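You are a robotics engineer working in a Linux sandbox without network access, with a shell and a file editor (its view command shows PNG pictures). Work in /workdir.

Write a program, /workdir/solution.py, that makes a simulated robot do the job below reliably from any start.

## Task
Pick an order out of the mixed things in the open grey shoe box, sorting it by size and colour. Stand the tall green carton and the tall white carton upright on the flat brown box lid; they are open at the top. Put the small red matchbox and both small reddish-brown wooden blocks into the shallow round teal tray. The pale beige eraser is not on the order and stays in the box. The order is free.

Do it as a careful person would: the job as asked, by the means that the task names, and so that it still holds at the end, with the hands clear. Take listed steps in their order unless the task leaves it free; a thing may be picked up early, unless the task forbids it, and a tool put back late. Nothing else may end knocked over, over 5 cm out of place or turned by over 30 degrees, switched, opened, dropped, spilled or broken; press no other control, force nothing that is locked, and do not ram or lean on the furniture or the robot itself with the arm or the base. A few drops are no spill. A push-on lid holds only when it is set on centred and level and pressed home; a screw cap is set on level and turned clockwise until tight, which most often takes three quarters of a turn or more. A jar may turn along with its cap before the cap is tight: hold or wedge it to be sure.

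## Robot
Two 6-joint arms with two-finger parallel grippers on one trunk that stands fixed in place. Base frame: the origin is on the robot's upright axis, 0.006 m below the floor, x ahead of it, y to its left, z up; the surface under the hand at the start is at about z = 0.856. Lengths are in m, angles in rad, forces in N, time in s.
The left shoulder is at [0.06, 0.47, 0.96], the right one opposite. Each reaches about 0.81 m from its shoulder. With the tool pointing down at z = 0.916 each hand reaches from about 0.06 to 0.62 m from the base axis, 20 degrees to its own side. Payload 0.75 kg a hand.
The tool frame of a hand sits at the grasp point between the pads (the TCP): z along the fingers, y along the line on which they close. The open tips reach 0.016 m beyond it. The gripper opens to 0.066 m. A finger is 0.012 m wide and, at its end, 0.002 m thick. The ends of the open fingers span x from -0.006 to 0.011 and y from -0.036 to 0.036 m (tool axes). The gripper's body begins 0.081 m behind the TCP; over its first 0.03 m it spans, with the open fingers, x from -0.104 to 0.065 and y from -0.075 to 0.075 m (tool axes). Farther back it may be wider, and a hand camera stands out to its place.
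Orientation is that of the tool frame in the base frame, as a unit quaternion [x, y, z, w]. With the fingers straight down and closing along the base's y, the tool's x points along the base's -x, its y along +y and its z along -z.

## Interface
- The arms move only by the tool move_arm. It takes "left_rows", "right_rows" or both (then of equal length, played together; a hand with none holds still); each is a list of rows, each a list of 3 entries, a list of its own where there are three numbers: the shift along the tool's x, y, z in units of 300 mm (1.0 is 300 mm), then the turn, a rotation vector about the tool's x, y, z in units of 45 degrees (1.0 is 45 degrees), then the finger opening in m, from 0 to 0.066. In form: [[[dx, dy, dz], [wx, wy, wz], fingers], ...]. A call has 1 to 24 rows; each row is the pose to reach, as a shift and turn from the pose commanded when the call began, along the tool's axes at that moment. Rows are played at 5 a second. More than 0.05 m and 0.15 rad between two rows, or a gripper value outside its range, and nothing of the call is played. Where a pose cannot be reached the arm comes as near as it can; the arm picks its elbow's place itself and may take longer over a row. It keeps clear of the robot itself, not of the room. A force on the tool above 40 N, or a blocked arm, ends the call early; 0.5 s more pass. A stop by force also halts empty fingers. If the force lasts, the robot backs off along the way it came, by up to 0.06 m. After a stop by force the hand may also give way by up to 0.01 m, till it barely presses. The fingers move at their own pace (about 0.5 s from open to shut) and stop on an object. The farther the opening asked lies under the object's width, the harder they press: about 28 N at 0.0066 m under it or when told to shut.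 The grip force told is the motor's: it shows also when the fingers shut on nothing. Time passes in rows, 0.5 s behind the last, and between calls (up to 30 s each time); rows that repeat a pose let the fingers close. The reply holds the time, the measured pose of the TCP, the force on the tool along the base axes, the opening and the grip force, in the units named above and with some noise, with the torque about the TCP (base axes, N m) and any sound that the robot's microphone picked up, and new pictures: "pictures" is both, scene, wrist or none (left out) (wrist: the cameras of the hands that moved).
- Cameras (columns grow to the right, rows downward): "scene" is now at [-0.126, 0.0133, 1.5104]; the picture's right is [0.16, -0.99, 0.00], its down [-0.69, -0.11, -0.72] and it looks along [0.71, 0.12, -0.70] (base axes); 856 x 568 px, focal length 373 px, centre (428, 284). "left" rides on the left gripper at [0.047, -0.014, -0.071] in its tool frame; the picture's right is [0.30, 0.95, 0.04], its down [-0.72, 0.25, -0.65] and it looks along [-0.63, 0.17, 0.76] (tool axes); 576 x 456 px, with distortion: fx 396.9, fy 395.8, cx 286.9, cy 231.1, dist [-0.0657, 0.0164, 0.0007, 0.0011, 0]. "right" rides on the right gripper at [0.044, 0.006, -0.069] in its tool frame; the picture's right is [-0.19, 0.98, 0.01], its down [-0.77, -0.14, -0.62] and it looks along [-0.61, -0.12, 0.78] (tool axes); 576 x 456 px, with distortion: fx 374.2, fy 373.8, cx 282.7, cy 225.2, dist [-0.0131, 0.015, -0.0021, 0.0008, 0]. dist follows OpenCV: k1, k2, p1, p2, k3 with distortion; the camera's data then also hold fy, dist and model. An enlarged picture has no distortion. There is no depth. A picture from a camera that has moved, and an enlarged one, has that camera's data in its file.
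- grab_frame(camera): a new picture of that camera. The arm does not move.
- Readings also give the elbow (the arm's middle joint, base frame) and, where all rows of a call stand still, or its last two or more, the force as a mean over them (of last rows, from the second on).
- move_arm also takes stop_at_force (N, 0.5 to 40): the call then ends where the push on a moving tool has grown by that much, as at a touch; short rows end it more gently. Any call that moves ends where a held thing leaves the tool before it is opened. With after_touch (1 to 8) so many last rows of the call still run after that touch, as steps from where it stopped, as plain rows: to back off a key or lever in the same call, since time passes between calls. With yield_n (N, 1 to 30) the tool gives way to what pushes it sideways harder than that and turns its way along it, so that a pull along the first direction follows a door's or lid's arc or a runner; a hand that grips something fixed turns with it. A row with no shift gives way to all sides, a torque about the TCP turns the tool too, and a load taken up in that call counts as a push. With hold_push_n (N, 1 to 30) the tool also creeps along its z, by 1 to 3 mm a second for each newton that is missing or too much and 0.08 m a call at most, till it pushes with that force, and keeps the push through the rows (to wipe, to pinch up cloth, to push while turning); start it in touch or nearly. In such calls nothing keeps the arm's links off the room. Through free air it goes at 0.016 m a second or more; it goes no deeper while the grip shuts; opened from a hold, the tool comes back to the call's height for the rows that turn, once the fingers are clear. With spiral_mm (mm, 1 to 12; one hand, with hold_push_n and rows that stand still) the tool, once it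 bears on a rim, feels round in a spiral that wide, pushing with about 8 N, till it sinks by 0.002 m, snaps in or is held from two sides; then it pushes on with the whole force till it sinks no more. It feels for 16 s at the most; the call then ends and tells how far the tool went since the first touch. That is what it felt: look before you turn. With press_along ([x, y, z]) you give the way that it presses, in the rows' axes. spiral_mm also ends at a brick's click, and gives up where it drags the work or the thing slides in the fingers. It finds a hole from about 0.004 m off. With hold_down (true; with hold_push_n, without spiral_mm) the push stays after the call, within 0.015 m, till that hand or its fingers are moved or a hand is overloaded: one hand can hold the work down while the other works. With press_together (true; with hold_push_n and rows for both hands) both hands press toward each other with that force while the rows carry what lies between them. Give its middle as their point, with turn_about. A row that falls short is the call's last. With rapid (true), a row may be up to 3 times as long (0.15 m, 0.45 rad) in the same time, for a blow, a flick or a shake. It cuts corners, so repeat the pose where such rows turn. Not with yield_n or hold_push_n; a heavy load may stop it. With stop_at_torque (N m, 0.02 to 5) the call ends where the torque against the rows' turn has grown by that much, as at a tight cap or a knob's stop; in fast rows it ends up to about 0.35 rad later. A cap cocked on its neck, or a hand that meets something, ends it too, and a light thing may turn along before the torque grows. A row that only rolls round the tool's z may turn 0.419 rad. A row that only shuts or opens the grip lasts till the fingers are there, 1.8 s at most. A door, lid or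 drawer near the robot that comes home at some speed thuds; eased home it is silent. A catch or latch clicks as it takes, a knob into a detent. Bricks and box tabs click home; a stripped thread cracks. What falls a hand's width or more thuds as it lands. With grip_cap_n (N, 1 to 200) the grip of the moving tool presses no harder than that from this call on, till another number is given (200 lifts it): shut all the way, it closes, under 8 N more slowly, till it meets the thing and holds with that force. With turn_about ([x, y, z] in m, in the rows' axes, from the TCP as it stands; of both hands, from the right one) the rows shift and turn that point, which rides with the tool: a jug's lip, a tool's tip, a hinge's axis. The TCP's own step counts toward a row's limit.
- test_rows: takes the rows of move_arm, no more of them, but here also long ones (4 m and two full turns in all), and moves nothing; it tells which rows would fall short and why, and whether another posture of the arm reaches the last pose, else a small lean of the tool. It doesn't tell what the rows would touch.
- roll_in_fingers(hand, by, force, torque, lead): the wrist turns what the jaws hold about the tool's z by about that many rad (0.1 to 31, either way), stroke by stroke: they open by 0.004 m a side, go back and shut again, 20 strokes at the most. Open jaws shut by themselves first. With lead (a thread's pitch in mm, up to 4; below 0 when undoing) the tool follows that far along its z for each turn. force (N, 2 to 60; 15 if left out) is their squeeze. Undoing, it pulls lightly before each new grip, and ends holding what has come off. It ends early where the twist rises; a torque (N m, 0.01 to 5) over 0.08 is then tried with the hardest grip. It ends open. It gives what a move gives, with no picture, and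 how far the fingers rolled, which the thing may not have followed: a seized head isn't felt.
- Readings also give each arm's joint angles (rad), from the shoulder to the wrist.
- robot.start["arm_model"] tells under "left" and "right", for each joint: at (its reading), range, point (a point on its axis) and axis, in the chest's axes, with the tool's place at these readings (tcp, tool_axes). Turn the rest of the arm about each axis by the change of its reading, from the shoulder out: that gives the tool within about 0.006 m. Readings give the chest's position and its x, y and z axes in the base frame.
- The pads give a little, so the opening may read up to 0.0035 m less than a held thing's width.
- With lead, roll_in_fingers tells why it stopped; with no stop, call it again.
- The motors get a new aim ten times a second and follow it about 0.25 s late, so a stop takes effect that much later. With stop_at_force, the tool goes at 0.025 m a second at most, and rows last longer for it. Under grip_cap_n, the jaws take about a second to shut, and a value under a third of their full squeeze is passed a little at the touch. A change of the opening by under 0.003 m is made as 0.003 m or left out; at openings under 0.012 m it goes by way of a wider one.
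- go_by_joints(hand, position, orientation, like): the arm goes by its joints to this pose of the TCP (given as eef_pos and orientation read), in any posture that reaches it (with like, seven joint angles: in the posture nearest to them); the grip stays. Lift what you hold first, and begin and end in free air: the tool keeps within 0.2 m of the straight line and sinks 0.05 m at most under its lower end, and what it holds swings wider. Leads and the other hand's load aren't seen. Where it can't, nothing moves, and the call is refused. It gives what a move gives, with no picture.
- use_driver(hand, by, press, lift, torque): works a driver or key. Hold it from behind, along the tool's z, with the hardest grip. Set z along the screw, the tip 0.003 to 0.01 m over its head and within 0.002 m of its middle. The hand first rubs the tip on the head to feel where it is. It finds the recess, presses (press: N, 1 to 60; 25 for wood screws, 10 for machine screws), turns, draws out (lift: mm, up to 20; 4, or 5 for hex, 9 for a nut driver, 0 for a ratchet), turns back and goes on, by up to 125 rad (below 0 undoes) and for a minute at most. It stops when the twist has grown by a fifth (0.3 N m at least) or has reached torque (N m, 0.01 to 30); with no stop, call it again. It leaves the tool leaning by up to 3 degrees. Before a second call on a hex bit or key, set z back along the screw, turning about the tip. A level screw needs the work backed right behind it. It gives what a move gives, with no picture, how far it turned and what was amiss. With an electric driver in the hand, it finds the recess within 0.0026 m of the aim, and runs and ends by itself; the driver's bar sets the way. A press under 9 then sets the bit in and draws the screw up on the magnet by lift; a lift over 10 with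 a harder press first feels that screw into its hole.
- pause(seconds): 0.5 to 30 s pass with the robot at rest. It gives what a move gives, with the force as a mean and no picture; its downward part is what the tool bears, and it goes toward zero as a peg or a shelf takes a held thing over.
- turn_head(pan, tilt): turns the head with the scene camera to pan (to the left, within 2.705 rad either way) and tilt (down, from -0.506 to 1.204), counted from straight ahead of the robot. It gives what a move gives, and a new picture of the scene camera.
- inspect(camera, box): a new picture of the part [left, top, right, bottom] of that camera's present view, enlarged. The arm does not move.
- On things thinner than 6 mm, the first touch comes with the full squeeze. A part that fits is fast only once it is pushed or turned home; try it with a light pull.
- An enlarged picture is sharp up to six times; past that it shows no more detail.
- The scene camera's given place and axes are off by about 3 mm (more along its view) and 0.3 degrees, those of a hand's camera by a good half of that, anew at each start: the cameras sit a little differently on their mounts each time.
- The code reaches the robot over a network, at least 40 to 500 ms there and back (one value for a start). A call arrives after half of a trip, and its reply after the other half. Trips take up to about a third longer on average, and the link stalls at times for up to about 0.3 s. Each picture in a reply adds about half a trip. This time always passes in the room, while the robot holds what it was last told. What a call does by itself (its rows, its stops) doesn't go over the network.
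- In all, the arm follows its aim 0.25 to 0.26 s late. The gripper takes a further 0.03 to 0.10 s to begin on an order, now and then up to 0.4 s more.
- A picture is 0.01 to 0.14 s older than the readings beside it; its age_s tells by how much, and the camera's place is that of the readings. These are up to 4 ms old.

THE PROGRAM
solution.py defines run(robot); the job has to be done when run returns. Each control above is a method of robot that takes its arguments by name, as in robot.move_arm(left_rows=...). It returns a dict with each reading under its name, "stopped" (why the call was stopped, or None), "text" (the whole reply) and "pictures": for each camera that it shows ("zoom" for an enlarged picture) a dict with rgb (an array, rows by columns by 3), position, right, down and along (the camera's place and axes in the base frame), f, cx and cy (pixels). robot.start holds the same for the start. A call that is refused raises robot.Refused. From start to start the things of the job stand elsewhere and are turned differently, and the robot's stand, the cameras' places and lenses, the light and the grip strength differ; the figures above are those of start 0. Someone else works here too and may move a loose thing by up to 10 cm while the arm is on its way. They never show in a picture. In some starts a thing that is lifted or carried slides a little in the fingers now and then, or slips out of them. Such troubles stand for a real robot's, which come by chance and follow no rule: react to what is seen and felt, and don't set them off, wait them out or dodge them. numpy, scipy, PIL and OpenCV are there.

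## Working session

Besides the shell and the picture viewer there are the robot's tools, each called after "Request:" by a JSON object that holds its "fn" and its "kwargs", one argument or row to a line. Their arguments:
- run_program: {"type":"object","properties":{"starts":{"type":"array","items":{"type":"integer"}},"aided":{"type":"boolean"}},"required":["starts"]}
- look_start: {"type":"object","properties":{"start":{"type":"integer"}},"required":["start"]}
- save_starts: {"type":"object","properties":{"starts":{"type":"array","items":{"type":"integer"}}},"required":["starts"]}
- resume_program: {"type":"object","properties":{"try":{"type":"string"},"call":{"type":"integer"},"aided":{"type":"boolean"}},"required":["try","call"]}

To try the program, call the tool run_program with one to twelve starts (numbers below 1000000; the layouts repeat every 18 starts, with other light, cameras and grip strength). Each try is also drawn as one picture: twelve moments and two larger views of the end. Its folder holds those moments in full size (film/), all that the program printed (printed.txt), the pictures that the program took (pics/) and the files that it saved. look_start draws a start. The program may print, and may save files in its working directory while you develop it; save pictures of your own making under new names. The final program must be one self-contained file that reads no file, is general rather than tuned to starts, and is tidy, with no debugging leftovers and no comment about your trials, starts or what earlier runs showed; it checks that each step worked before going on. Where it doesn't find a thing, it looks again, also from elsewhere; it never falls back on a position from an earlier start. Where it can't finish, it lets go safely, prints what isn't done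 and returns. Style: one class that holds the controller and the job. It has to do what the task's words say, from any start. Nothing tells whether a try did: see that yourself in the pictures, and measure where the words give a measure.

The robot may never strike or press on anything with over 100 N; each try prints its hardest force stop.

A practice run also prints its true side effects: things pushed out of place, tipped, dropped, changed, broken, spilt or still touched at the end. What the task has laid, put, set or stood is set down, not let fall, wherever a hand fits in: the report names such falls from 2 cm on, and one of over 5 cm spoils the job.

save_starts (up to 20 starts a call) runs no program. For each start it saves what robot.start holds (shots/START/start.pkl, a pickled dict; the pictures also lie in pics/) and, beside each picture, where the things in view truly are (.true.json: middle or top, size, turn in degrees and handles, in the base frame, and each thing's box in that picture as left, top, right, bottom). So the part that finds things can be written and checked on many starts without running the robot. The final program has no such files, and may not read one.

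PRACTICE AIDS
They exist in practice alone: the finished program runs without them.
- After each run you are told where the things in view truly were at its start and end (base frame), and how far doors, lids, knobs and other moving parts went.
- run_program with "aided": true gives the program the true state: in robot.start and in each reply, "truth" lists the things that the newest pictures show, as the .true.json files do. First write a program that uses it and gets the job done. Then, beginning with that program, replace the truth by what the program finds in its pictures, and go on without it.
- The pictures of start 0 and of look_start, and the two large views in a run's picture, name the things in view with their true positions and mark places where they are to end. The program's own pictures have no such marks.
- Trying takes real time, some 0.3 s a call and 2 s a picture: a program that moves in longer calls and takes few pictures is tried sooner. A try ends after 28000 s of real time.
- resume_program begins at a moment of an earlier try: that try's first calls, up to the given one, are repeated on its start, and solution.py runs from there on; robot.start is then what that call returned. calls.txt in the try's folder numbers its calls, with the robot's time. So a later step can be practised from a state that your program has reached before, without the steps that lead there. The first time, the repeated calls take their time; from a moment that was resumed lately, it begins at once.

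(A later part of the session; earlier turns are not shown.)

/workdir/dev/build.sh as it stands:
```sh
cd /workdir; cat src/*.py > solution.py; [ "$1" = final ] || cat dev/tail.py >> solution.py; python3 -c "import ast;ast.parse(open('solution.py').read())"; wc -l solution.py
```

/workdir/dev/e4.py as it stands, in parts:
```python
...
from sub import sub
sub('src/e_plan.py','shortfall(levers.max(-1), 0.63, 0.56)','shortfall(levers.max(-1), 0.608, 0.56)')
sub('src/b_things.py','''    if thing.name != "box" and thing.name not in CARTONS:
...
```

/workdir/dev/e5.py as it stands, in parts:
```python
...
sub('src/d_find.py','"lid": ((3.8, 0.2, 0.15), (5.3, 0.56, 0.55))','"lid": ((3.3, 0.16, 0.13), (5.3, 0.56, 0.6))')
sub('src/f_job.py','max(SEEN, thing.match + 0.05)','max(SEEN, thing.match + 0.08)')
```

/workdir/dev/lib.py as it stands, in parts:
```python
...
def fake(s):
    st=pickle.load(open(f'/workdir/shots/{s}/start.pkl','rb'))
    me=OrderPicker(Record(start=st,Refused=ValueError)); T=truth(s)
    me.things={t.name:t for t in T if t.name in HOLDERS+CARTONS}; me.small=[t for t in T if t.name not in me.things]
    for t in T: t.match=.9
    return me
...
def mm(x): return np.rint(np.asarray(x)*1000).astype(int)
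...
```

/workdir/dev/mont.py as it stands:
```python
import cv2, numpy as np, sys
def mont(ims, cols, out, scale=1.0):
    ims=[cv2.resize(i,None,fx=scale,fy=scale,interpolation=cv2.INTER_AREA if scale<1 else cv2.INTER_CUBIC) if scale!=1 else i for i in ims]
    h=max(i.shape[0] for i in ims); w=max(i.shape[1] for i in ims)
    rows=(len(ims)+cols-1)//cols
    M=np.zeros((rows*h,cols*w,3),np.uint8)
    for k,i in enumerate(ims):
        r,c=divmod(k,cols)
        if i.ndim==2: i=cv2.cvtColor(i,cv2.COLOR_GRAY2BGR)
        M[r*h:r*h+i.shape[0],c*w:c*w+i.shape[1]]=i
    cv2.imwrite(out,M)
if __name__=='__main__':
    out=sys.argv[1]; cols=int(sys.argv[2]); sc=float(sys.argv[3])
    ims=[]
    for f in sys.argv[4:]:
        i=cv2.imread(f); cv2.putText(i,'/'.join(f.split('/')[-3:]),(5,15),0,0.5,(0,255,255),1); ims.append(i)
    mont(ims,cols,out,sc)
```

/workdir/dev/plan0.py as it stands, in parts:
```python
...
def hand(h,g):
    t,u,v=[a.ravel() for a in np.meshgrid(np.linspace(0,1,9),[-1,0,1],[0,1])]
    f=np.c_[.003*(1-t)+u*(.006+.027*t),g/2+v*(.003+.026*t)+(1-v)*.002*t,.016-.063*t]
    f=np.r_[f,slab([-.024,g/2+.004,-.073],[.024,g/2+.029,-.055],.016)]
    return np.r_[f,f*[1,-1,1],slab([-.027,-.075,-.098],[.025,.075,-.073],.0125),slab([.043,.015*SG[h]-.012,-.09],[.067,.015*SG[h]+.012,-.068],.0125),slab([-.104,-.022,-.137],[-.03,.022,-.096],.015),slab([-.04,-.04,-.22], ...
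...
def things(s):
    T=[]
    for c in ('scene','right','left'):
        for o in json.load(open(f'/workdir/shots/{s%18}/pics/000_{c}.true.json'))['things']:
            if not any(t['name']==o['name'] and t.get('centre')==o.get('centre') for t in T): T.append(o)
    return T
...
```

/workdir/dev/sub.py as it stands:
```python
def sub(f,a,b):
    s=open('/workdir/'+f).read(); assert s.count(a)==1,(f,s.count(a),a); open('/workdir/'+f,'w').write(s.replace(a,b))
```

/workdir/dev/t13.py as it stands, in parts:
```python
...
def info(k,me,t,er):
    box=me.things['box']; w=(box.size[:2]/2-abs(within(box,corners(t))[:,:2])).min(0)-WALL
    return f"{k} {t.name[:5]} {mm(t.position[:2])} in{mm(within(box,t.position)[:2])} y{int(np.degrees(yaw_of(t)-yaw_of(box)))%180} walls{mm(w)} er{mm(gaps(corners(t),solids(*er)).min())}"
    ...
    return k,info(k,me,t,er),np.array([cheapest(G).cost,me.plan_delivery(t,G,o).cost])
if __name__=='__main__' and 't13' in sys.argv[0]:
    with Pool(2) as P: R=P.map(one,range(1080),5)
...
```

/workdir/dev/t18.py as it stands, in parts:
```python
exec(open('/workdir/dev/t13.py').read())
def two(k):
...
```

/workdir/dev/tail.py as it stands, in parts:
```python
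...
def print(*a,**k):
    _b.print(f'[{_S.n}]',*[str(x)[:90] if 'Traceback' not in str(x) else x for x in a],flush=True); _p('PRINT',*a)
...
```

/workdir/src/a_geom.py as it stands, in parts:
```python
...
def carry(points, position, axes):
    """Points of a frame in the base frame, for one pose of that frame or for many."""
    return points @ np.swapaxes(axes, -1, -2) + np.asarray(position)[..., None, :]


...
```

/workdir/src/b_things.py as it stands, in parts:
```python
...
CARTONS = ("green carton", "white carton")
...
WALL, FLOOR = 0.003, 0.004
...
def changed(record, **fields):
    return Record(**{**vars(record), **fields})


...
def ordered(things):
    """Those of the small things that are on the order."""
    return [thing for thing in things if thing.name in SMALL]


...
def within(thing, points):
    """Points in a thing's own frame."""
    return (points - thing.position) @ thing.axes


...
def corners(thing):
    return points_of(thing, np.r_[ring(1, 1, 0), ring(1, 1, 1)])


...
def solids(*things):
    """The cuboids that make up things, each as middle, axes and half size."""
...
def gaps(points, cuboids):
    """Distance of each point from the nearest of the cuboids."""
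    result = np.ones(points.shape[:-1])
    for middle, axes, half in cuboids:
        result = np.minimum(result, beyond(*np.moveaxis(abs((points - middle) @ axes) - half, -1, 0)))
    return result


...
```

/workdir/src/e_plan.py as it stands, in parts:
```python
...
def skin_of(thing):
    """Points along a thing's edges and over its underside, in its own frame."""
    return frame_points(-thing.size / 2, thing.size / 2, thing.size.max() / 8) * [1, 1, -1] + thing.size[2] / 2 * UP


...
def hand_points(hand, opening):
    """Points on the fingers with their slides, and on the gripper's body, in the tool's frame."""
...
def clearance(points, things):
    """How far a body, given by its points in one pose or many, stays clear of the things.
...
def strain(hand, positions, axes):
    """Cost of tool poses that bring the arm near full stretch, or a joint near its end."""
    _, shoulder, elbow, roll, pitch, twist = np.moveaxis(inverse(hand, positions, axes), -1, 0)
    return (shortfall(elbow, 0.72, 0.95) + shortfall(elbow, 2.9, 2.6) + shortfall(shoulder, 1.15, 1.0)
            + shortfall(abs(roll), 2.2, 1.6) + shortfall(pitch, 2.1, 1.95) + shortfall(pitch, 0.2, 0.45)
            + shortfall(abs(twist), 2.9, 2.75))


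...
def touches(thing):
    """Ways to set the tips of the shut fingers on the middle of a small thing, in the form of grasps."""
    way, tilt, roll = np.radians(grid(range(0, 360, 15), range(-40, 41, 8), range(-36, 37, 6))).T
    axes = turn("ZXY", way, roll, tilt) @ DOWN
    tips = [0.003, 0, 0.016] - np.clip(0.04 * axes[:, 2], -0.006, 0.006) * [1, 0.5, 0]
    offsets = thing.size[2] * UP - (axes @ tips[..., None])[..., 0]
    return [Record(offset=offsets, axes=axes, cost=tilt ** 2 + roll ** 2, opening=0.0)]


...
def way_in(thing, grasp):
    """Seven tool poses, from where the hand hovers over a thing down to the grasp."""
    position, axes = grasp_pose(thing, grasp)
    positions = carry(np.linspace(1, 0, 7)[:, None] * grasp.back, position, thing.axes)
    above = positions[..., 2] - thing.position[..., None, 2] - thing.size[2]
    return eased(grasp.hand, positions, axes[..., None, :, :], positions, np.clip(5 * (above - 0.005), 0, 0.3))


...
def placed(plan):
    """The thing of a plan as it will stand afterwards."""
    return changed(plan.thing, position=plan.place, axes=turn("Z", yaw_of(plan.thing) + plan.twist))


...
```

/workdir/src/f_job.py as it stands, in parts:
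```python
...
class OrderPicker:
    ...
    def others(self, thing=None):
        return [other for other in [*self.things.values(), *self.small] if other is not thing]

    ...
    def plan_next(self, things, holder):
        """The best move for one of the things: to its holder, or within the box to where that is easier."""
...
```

Request:
{"fn": "resume_program", "kwargs": {
  "try": "018_start1016",
  "call": 178
}}

```text
start 1016: the program ran to its end; ended at 575 s after 73 calls; force stops 0; side effects: none; picture: runs/022_start1016/film.png
truly, at the start (base frame, m): pasta box middle [0.42, 0.125, 0.952], turned -13.0 degrees; box lid middle [0.442, 0.354, 0.864], turned -94.0 degrees; fragrant rice box middle [0.414, 0.048, 0.929], turned 160.0 degrees; matchbox middle [0.355, -0.018, 0.857], turned 78.0 degrees; teal lid top [0.397, -0.364, 0.85], turned -175.0 degrees; cedar block middle [0.412, -0.036, 0.86], turned -158.0 degrees; cedar block middle [0.484, -0.017, 0.86], turned 123.0 degrees; shoe box middle [0.41, 0.01, 0.906], turned -96.0 degrees; suede eraser middle [0.443, -0.114, 0.86], turned -96.0 degrees; left table drawer middle [0.485, 0.182, 0.746], slid to 0.0 (shut 0.0, open 0.32); tub lid middle [0.397, -0.364, 0.857], turned -175.0 degrees; left sneaker's shoelace middle [0.689, 0.066, 0.874]; lace end middle [0.686, -0.095, 0.903]
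truly, at the end (base frame, m): pasta box middle [0.449, 0.409, 0.982], turned 17.0 degrees; box lid middle [0.443, 0.354, 0.864], turned -94.0 degrees; fragrant rice box middle [0.441, 0.265, 0.959], turned 175.0 degrees; matchbox middle [0.378, -0.397, 0.857], turned -22.0 degrees; teal lid top [0.398, -0.364, 0.85], turned -175.0 degrees; cedar block middle [0.444, -0.364, 0.86], turned -127.0 degrees; cedar block middle [0.382, -0.327, 0.86], turned 84.0 degrees; serving spoon middle [0.573, -0.369, 0.913], turned -94.0 degrees; tub lid middle [0.398, -0.364, 0.857], turned -175.0 degrees; mesh scourer middle [0.571, -0.495, 0.891]; steel bowl middle [0.654, -0.403, 0.972], turned -96.0 degrees; plastic salad plate middle [0.718, -0.452, 0.962], turned -96.0 degrees; right table drawer middle [0.427, -0.417, 0.746], slid to 0.0 (shut 0.0, open 0.32)
truly, parts that move: left table drawer slides from 0 (shut) to 320 (open) mm: 0 at the start, 0 to 0 on the way, 0 at the end; right table drawer slides from 0 (shut) to 320 (open) mm: 0 at the start, 0 to 0 on the way, 0 at the end; shoe tongue turns from 0 (shut) to 60 (open) degrees: -1.1 at the start, -1.1 to -1.1 on the way, -1.1 at the end
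[71] 3 in tray
```

```bash
cd /workdir && R=runs/022_start1016; grep -v "anchor\|small: block" $R/log.txt | cut -c1-150 | head -48; ls $R/film;  python dev/mont.py /tmp/m.jpg 3 0.9 $R/v007_small.jpg $R/v009_again.jpg $(ls $R/v04*small.jpg | tail -1) $R/film/09* $R/film/10*
```

```text
[  4 418] around False 0.77 0.79 0.86 0.78 0.87
[  7 426]   align [ 0  0  0 -3 -5  4] 0.62
[  7 426] small: matchbox[317 -86 854] y84 s[54 30 14] m0.82
[  7 426] small: eraser[ 444 -111  854] y84 s[53 27 19] m0.84
[  7 426] PLAN 5.8 right matchbox g1.9 w0/0 [165 -24 -16] off[-5 -3 32] back[ -4 -15  34] -> DRAG[333 -55 854] tw0
[  9 443]   align [0 0 0 0 0 0] 0.00
[  9 443] again matchbox[321 -88 854] y84 s[54 30 14] m0.70 shift [ 4 -1  0]
[ 11 449]   l [ 313  135 1012] lag [0 0 0] F [-1  0  5] M 0.23 w 40
[ 12 450]   l [ 313  135 1002] lag [0 0 0] F [ 1 -1  6] M 0.26 w 40
[ 13 452]   l [313 135 993] lag [-1  0  1] F [1 0 8] M 0.25 w 40
[ 14 454]   l [312 135 983] lag [-1  0  1] F [1 0 6] M 0.24 w 40
[ 15 456]   l [312 135 973] lag [-1  0  1] F [1 1 6] M 0.27 w 40
[ 16 457]   l [313 134 963] lag [ 0 -1  1] F [3 1 6] M 0.33 w 40
[ 17 461]   fingers left 0 0.0025 13.4
[ 18 464]   r [323 -95 890] lag [-1 -1 -1] F [2 2 5] M -0.09 w 0
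[ 19 465]   r [322 -95 885] lag [-2 -2 -2] F [-4 -8  3] M -0.09 w 0
[ 20 466]   r [322 -95 880] lag [-2 -2 -3] F [-12 -16   0] M -0.09 w 0
[ 21 468]   r [323 -94 878] lag [-1 -1 -1] F [5 4 6] M -0.27 w 0
[ 22 469]   r [323 -94 878] lag [-1 -1  3] F [ 8  7 14] M -0.24 w 0
[ 23 471]   r [323 -94 878] lag [-1 -1  7] F [ 7  4 18] M -0.31 w 0
[ 24 475]   r [336 -63 878] lag [ 0 -2  7] F [-16 -22   7] M 0.12 w 0
[ 25 477]   r [350 -69 907] lag [-1 -1 -5] F [-7 -6 -6] M 0.05 w 0
[ 27 480]   fingers left 0.04 0.0397 0.0
[ 28 482]   l [ 313  134 1021] lag [0 0 0] F [ 1 -1 -8] M -0.25 w 40
[ 33 493] around False 0.85 0.80 0.87 0.79 0.88
[ 36 501]   align [-1  0  0  2 -5  4] 0.60
[ 36 501] small: matchbox[330 -56 854] y84 s[53 30 14] m0.81
[ 36 501] small: eraser[ 444 -110  854] y-95 s[53 27 19] m0.82
[ 36 501] PLAN 1.6 right matchbox g1.0 w53/66 [ 90   5 -16] off[ 1  0 21] back[ 4  0 45] -> tray[ 381 -400  853] tw-105
[ 40 518]   align [0 0 0 0 0 0] 0.00
[ 40 518] again matchbox[330 -59 852] y84 s[53 30 14] m0.91 shift [ 0 -3 -1]
[ 41 520]   r [330 -55 909] lag [-1 -1 -2] F [-1 -1  3] M -0.43 w 66
[ 42 522]   r [330 -56 901] lag [-1 -1 -2] F [ 0 -1  5] M 0.33 w 66
[ 43 523]   r [330 -57 894] lag [ 0 -1 -2] F [5 7 3] M 0.32 w 66
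[ 44 525]   r [332 -57 891] lag [1 0 3] F [3 5 5] M 0.32 w 66
[ 45 526]   r [330 -58 879] lag [ 0 -1 -1] F [2 2 6] M 0.31 w 66
[ 46 528]   r [330 -59 871] lag [-1 -1 -2] F [ 0 -1  5] M 0.33 w 66
[ 47 530]   fingers right 0 0.0549 10.0
[ 48 532]   r [329 -60 899] lag [-1 -2 -4] F [ 4  5 -7] M 0.09 w 55
[ 49 535]   r [ 328  -61 1026] lag [ 0  0 -2] F [ 9 13  1] M 0.4 w 55
[ 51 542]   r [ 382 -400 1021] lag [ 0  0 -1] F [15  0  4] M 0.35 w 55
[ 52 542] around False 0.82 0.79 0.87 0.79 0.87
[ 53 545]   r [ 381 -400  905] lag [-1  0  2] F [1 0 6] M 0.34 w 55
[ 54 545] around False 0.83 0.81 0.77 0.79 0.88
[ 55 547]   r [ 381 -400  887] lag [-1  0  1] F [ 1 -1  7] M 0.39 w 55
[ 56 549]   r [ 381 -401  883] lag [-2 -1  1] F [ 0 -1  7] M 0.35 w 55
[ 57 550]   r [ 381 -400  879] lag [-1  0 -1] F [-1 -1  6] M 0.37 w 55
[ 58 552]   r [ 381 -401  876] lag [-1 -1 -1] F [-1  0  6] M 0.36 w 55
00_413s.png
01_418s.png
02_418s.png
03_442s.png
04_466s.png
05_466s.png
06_492s.png
07_492s.png
08_518s.png
09_547s.png
10_547s.png
11_575s.pngls: cannot access 'runs/022_start1016/v04*small.jpg': No such file or directory
```

View /tmp/m.jpg

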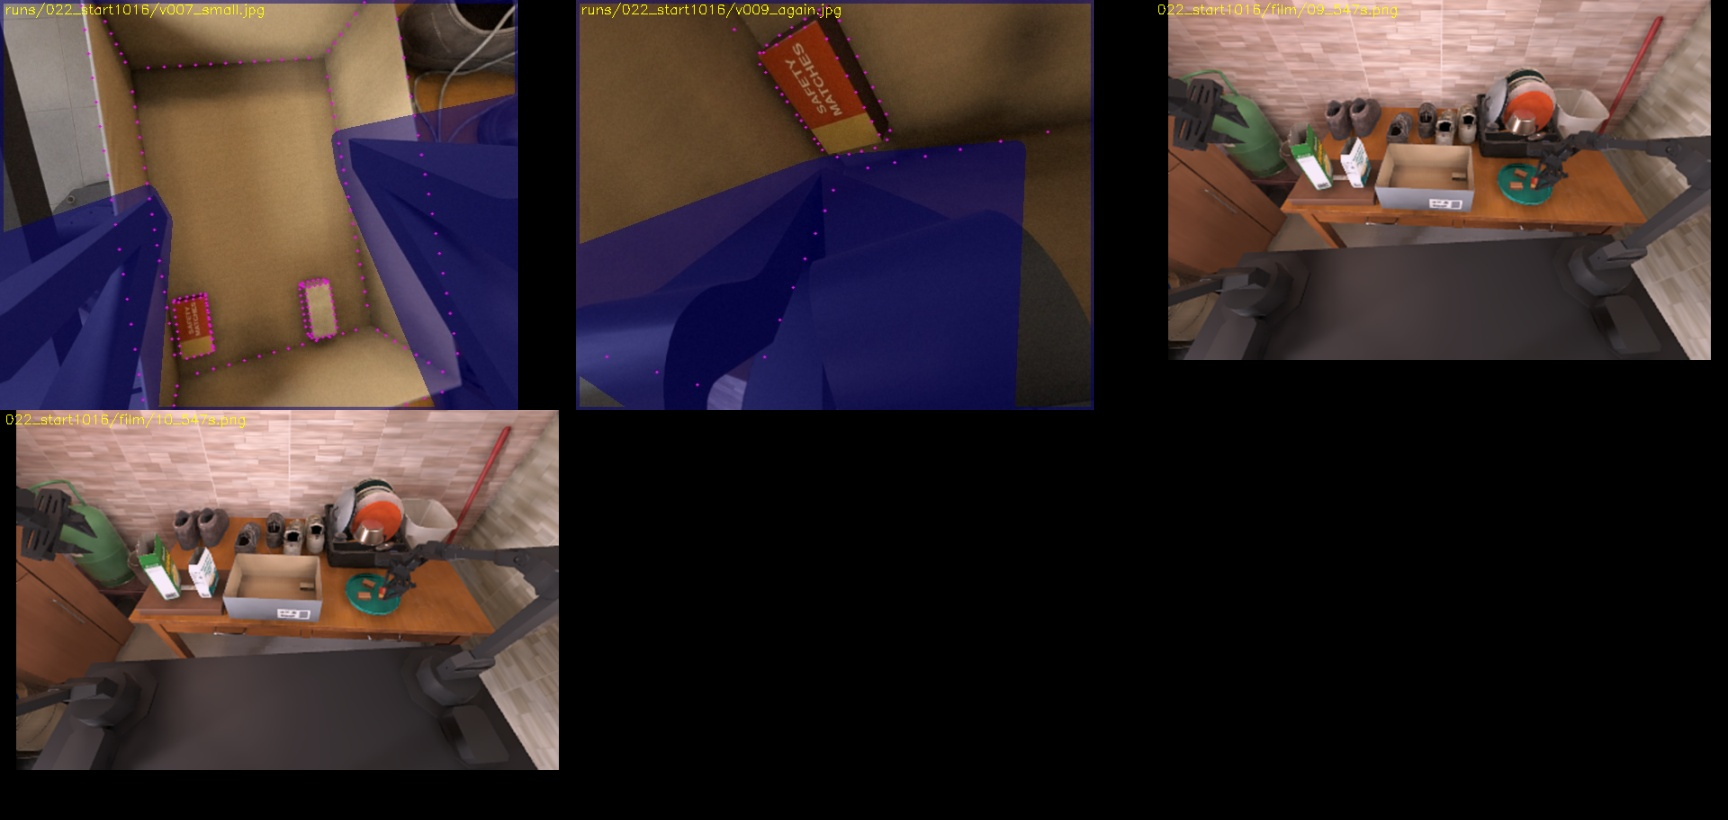

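```bash
cd /workdir && cat > /tmp/ed.py <<'E'
import sys; sys.path.insert(0,'dev')
from sub import sub
P='src/e_plan.py'; J='src/f_job.py'
sub(P,'on the middle of a small thing, in the form','on top of a small thing, in the form')
sub(P,'''    return [Record(offset=offsets, axes=axes, cost=tilt ** 2 + roll ** 2, opening=0.0)]
''','''    return [Record(offset=offsets + [along * thing.size[0], 0, 0], axes=axes,
                   cost=tilt ** 2 + roll ** 2 + 2 * abs(along), opening=0.0) for along in (-0.25, 0, 0.25)]
''')
E
python /tmp/ed.py; cat > dev/t20.py <<'E'
exec(open('/workdir/dev/t13.py').read())
def corner(k):
    rng=np.random.default_rng(k); me=fake(k%18); box,lid=me.things['box'],me.things['lid']
    for n,y in zip(CARTONS,(.055,-.085)): me.things[n]=changed(me.things[n],position=lid.position+[0,y,.035])
    er=[t for t in me.small if t.name=='eraser']; O=sorted(ordered(me.small),key=lambda t:t.position[0]); back=k//18%3==2
    t=changed(O[-1 if back else 0]); s=np.sign(within(box,box.position+[1 if back else -1,-1,0]))[:2]
    while 1:
        ext=(within(box,corners(t))[:,:2]*s).max(0); g=rng.uniform(.002,.04,2)
        t.position=t.position+box.axes[:,:2]@((box.size[:2]/2-WALL-g-ext)*s)
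        if gaps(carry(skin_of(t),t.position,t.axes),solids(*er)).min()>.001: break
        if rng.random()<.02: return None
    me.small=er+[t]; return me,t,er
def seq(k):
    c=corner(k)
    if not c: return ''
    me,t,er=c; out=info(k,me,t,er); t0=time.time()
    for i in range(4):
        try: p=me.plan_next([t],'tray')
        except RuntimeError: out+=' NONE'; break
        g=p.grasp; W=way_in(t,g); kind=getattr(getattr(p,'holder',0),'name','DRAG')
        out+=f" | {kind} {g.hand[0]} {p.cost:.1f} g{g.cost:.1f} s{strain(g.hand,*W).max():.1f} c{1e3*clearance(carry(np.concatenate(hand_points(g.hand,g.opening)),*W),me.others(t)).min():.0f}"
        if kind=='tray': break
        out+=str(mm(p.place-t.position)[:2]); t=placed(p); me.small=er+[t]
    return ' '.join(out.split())+f' {time.time()-t0:.0f}s {__import__("resource").getrusage(0).ru_maxrss>>10}MB'
if __name__=='__main__':
    with Pool(2) as P:
        for r in P.imap(seq,[int(a) for a in sys.argv[1:]] or range(54)): r and print(r,flush=True)
E
OMP_NUM_THREADS=1 python dev/t20.py
```

```text
0 block [358 -89] in[ -66 -121] y93 walls[26 12] er82 | DRAG r 6.0 g2.1 s0.0 c3[ 7 55] | tray r 1.5 g1.5 s0.0 c4 24s 156MB
1 block [ 287 -116] in[-69 -93] y84 walls[21 38] er85 | tray r 2.5 g2.2 s0.0 c5 2s 114MB
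2 block [ 298 -250] in[ -79 -117] y89 walls[12 13] er93 | DRAG r 3.6 g0.6 s0.0 c13[ 5 75] | tray r 0.9 g0.7 s0.0 c12 30s 170MB
3 block [ 285 -246] in[ -83 -119] y78 walls[ 5 11] er94 | DRAG r 3.5 g0.7 s0.0 c10[10 54] | tray r 0.7 g0.3 s0.0 c11 22s 172MB
4 match [ 351 -187] in[ -40 -109] y145 walls[38 21] er42 | tray r 0.9 g0.5 s0.0 c9 2s 170MB
5 block [ 327 -136] in[-52 -96] y113 walls[33 33] er60 | tray r 1.2 g0.8 s0.0 c12 2s 170MB
6 match [ 327 -212] in[ -69 -114] y90 walls[22 15] er84 | DRAG r 4.0 g0.5 s0.0 c12[-2 55] | tray r 1.5 g1.1 s0.0 c15 21s 172MB
7 block [ 271 -198] in[-63 -94] y98 walls[26 36] er74 | tray r 2.1 g1.8 s0.0 c7 2s 172MB
8 match [327 -70] in[-75 -89] y84 walls[14 40] er93 | DRAG r 4.3 g0.9 s0.0 c9[ 6 34] | tray r 1.1 g0.9 s0.0 c19 19s 172MB
9 match [ 353 -117] in[ -58 -119] y90 walls[35 13] er74 | DRAG r 4.9 g1.9 s0.0 c4[-19 52] | tray r 0.6 g0.2 s0.0 c12 26s 172MB
10 block [ 350 -200] in[ -52 -122] y82 walls[38 10] er66 | tray r 2.3 g1.6 s0.0 c6 2s 172MB
11 match [ 307 -244] in[ -84 -109] y94 walls[ 7 21] er97 | DRAG r 3.9 g0.6 s0.0 c14[ 2 35] | tray r 1.2 g0.9 s0.0 c10 25s 172MB
12 block [ 253 -194] in[-78 -91] y86 walls[12 38] er94 | tray r 2.7 g2.3 s0.0 c9 2s 172MB
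13 block [425 -92] in[-56 -95] y89 walls[35 35] er71 | DRAG r 6.5 g2.1 s0.0 c6[-12 33] | tray r 2.0 g2.0 s0.0 c5 18s 172MB
14 match [ 298 -246] in[ -54 -113] y77 walls[34 16] er65 | tray r 1.7 g1.5 s0.0 c11 1s 172MB
15 match [343 -43] in[ -65 -100] y89 walls[28 33] er83 | box l 7.9 g5.1 s0.0 c8[45 42] | tray r 0.5 g0.5 s0.0 c11 22s 172MB
16 block [ 337 -205] in[ -69 -114] y90 walls[24 18] er87 | DRAG r 2.9 g0.4 s0.0 c13[ 1 55] | tray r 0.5 g0.3 s0.0 c14 21s 173MB
17 match [ 279 -293] in[ -59 -124] y90 walls[34 8] er76 | DRAG r 3.1 g0.5 s0.0 c17[ 4 55] | tray r 0.5 g0.2 s0.0 c13 21s 172MB
18 block [350 -72] in[ -75 -104] y93 walls[17 29] er91 | DRAG r 6.1 g1.6 s0.0 c8[ 6 35] | tray r 1.4 g1.1 s0.0 c7 20s 173MB
19 block [ 284 -116] in[-72 -94] y84 walls[18 37] er88 | tray r 2.8 g2.5 s0.0 c4 2s 172MB
20 block [ 299 -243] in[ -78 -110] y89 walls[13 20] er93 | DRAG r 3.6 g0.6 s0.0 c13[ 4 75] | tray r 0.9 g0.7 s0.0 c12 30s 172MB
21 block [ 312 -233] in[ -56 -105] y78 walls[32 25] er68 | tray r 1.9 g1.7 s0.0 c9 1s 173MB
22 match [ 329 -199] in[ -62 -121] y145 walls[16 10] er64 | DRAG r 2.9 g0.5 s0.0 c12[ 2 75] | tray r 0.4 g0.2 s0.0 c13 25s 173MB
23 block [ 323 -143] in[ -56 -103] y113 walls[28 26] er64 | tray r 2.6 g0.9 s0.0 c10 2s 172MB
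24 match [ 319 -211] in[ -77 -111] y90 walls[15 17] er92 | DRAG r 4.4 g0.7 s0.0 c10[14 53] | tray r 1.5 g1.1 s0.0 c15 19s 173MB
25 block [ 253 -231] in[ -81 -128] y98 walls[8 2] er92 | DRAG r 3.8 g0.9 s0.1 c11[21 51] | tray r 0.7 g0.4 s0.0 c13 18s 172MB
26 match [ 330 -100] in[ -68 -117] y84 walls[21 11] er82 | DRAG r 6.4 g2.8 s0.0 c4[23 50] | tray r 1.1 g0.8 s0.0 c12 19s 173MB
27 match [ 347 -117] in[ -64 -118] y90 walls[29 14] er80 | DRAG r 4.9 g2.2 s0.0 c3[-4 55] | tray r 0.5 g0.2 s0.0 c15 22s 172MB
28 block [ 344 -174] in[-56 -96] y82 walls[34 36] er72 | tray r 2.7 g1.7 s0.0 c12 2s 173MB
29 match [ 304 -244] in[ -87 -109] y94 walls[ 4 21] er100 | DRAG r 4.0 g1.0 s0.0 c9[ 4 55] | tray r 0.9 g0.6 s0.0 c15 25s 173MB
30 block [ 253 -213] in[ -78 -111] y86 walls[11 18] er91 | DRAG r 3.5 g0.4 s0.0 c10[ 5 55] | tray r 1.0 g0.7 s0.0 c21 33s 172MB
31 block [ 429 -122] in[ -54 -125] y89 walls[36 5] er69 | DRAG r 6.9 g2.2 s0.0 c3[-17 52] | tray r 2.5 g2.1 s0.0 c4 17s 173MB
32 match [ 273 -236] in[ -79 -105] y77 walls[ 8 24] er91 | DRAG r 3.2 g0.5 s0.0 c13[11 54] | tray r 0.7 g0.5 s0.0 c11 24s 172MB
33 match [334 -53] in[ -74 -109] y89 walls[19 24] er92 | DRAG r 19.6 g15.2 s0.0 c-1[ 1 35] | tray r 2.3 g1.7 s0.0 c4 16s 173MB
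34 block [ 315 -190] in[-90 -97] y90 walls[ 2 35] er108 | DRAG r 3.4 g0.8 s0.0 c9[ 6 55] | tray r 0.6 g0.3 s0.0 c16 26s 173MB
35 match [ 260 -281] in[ -78 -113] y90 walls[15 19] er96 | DRAG r 3.3 g0.7 s0.0 c17[ 8 54] | tray r 0.6 g0.3 s0.0 c22 10s 172MB
38 block [ 456 -221] in[ 80 -96] y91 walls[10 34] er6 | tray r 3.4 g3.1 s0.0 c4 18s 172MB
39 block [ 449 -255] in[ 81 -120] y100 walls[ 8 11] er4 | DRAG r 4.6 g0.7 s0.0 c9[-11 74] | tray r 1.1 g1.1 s0.0 c7 11s 173MB
42 block [ 474 -190] in[ 79 -107] y94 walls[11 23] er6 | tray r 11.8 g11.0 s0.0 c-0 16s 172MB
43 block [ 417 -221] in[ 83 -115] y107 walls[ 2 14] er4 | DRAG r 3.7 g0.8 s0.0 c8[-15 74] | tray r 0.6 g0.6 s0.0 c9 14s 173MB
44 block [476 -88] in[ 76 -91] y129 walls[ 4 38] er11 | DRAG r 2.8 g0.3 s0.0 c10[-21 51] | tray r 0.5 g0.5 s0.0 c12 22s 172MB
51 block [487 -33] in[ 79 -97] y109 walls[ 5 31] er13 | DRAG r 4.7 g1.3 s0.0 c7[-16 53] | tray r 1.2 g1.2 s0.0 c9 16s 173MB
53 block [ 421 -273] in[ 83 -100] y72 walls[ 2 29] er2 | tray r 3.0 g3.0 s0.0 c9 1s 172MB
```

```bash
cd /workdir && bash dev/build.sh && wc -l solution.py src/*.py && ls runs
```

```text
1673 solution.py
  1673 solution.py
    89 src/a_geom.py
   173 src/b_things.py
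   162 src/c_vision.py
   203 src/d_find.py
   373 src/e_plan.py
   608 src/f_job.py
  3281 total
002_start0
003_start0
004_start19
004_start20
004_start25
004_start26
005_start19
006_start0
007_start15
008_start36
008_start39
008_start40
008_start47
008_start49
008_start53
009_start15
010_start0
010_start13
010_start17
010_start4
010_start6
010_start8
011_start11
011_start13
011_start16
011_start2
011_start3
011_start5
011_start6
011_start7
012_start13
012_start17
012_start2
012_start3
012_start7
013_start16
013_start17
013_start2
013_start3
013_start4
013_start7
014_start56
014_start57
014_start58
014_start65
014_start68
014_start71
015_start72
015_start73
015_start77
015_start78
015_start79
015_start80
015_start81
015_start82
015_start84
015_start85
015_start87
015_start88
016_start72
016_start77
016_start81
016_start82
017_start72
017_start81
017_start87
018_start1010
018_start1011
018_start1012
018_start1014
018_start1015
018_start1016
018_start1018
018_start1019
018_start1020
018_start1022
018_start1024
018_start1025
019_start1016
020_start1016
021_start1016
022_start1016
```

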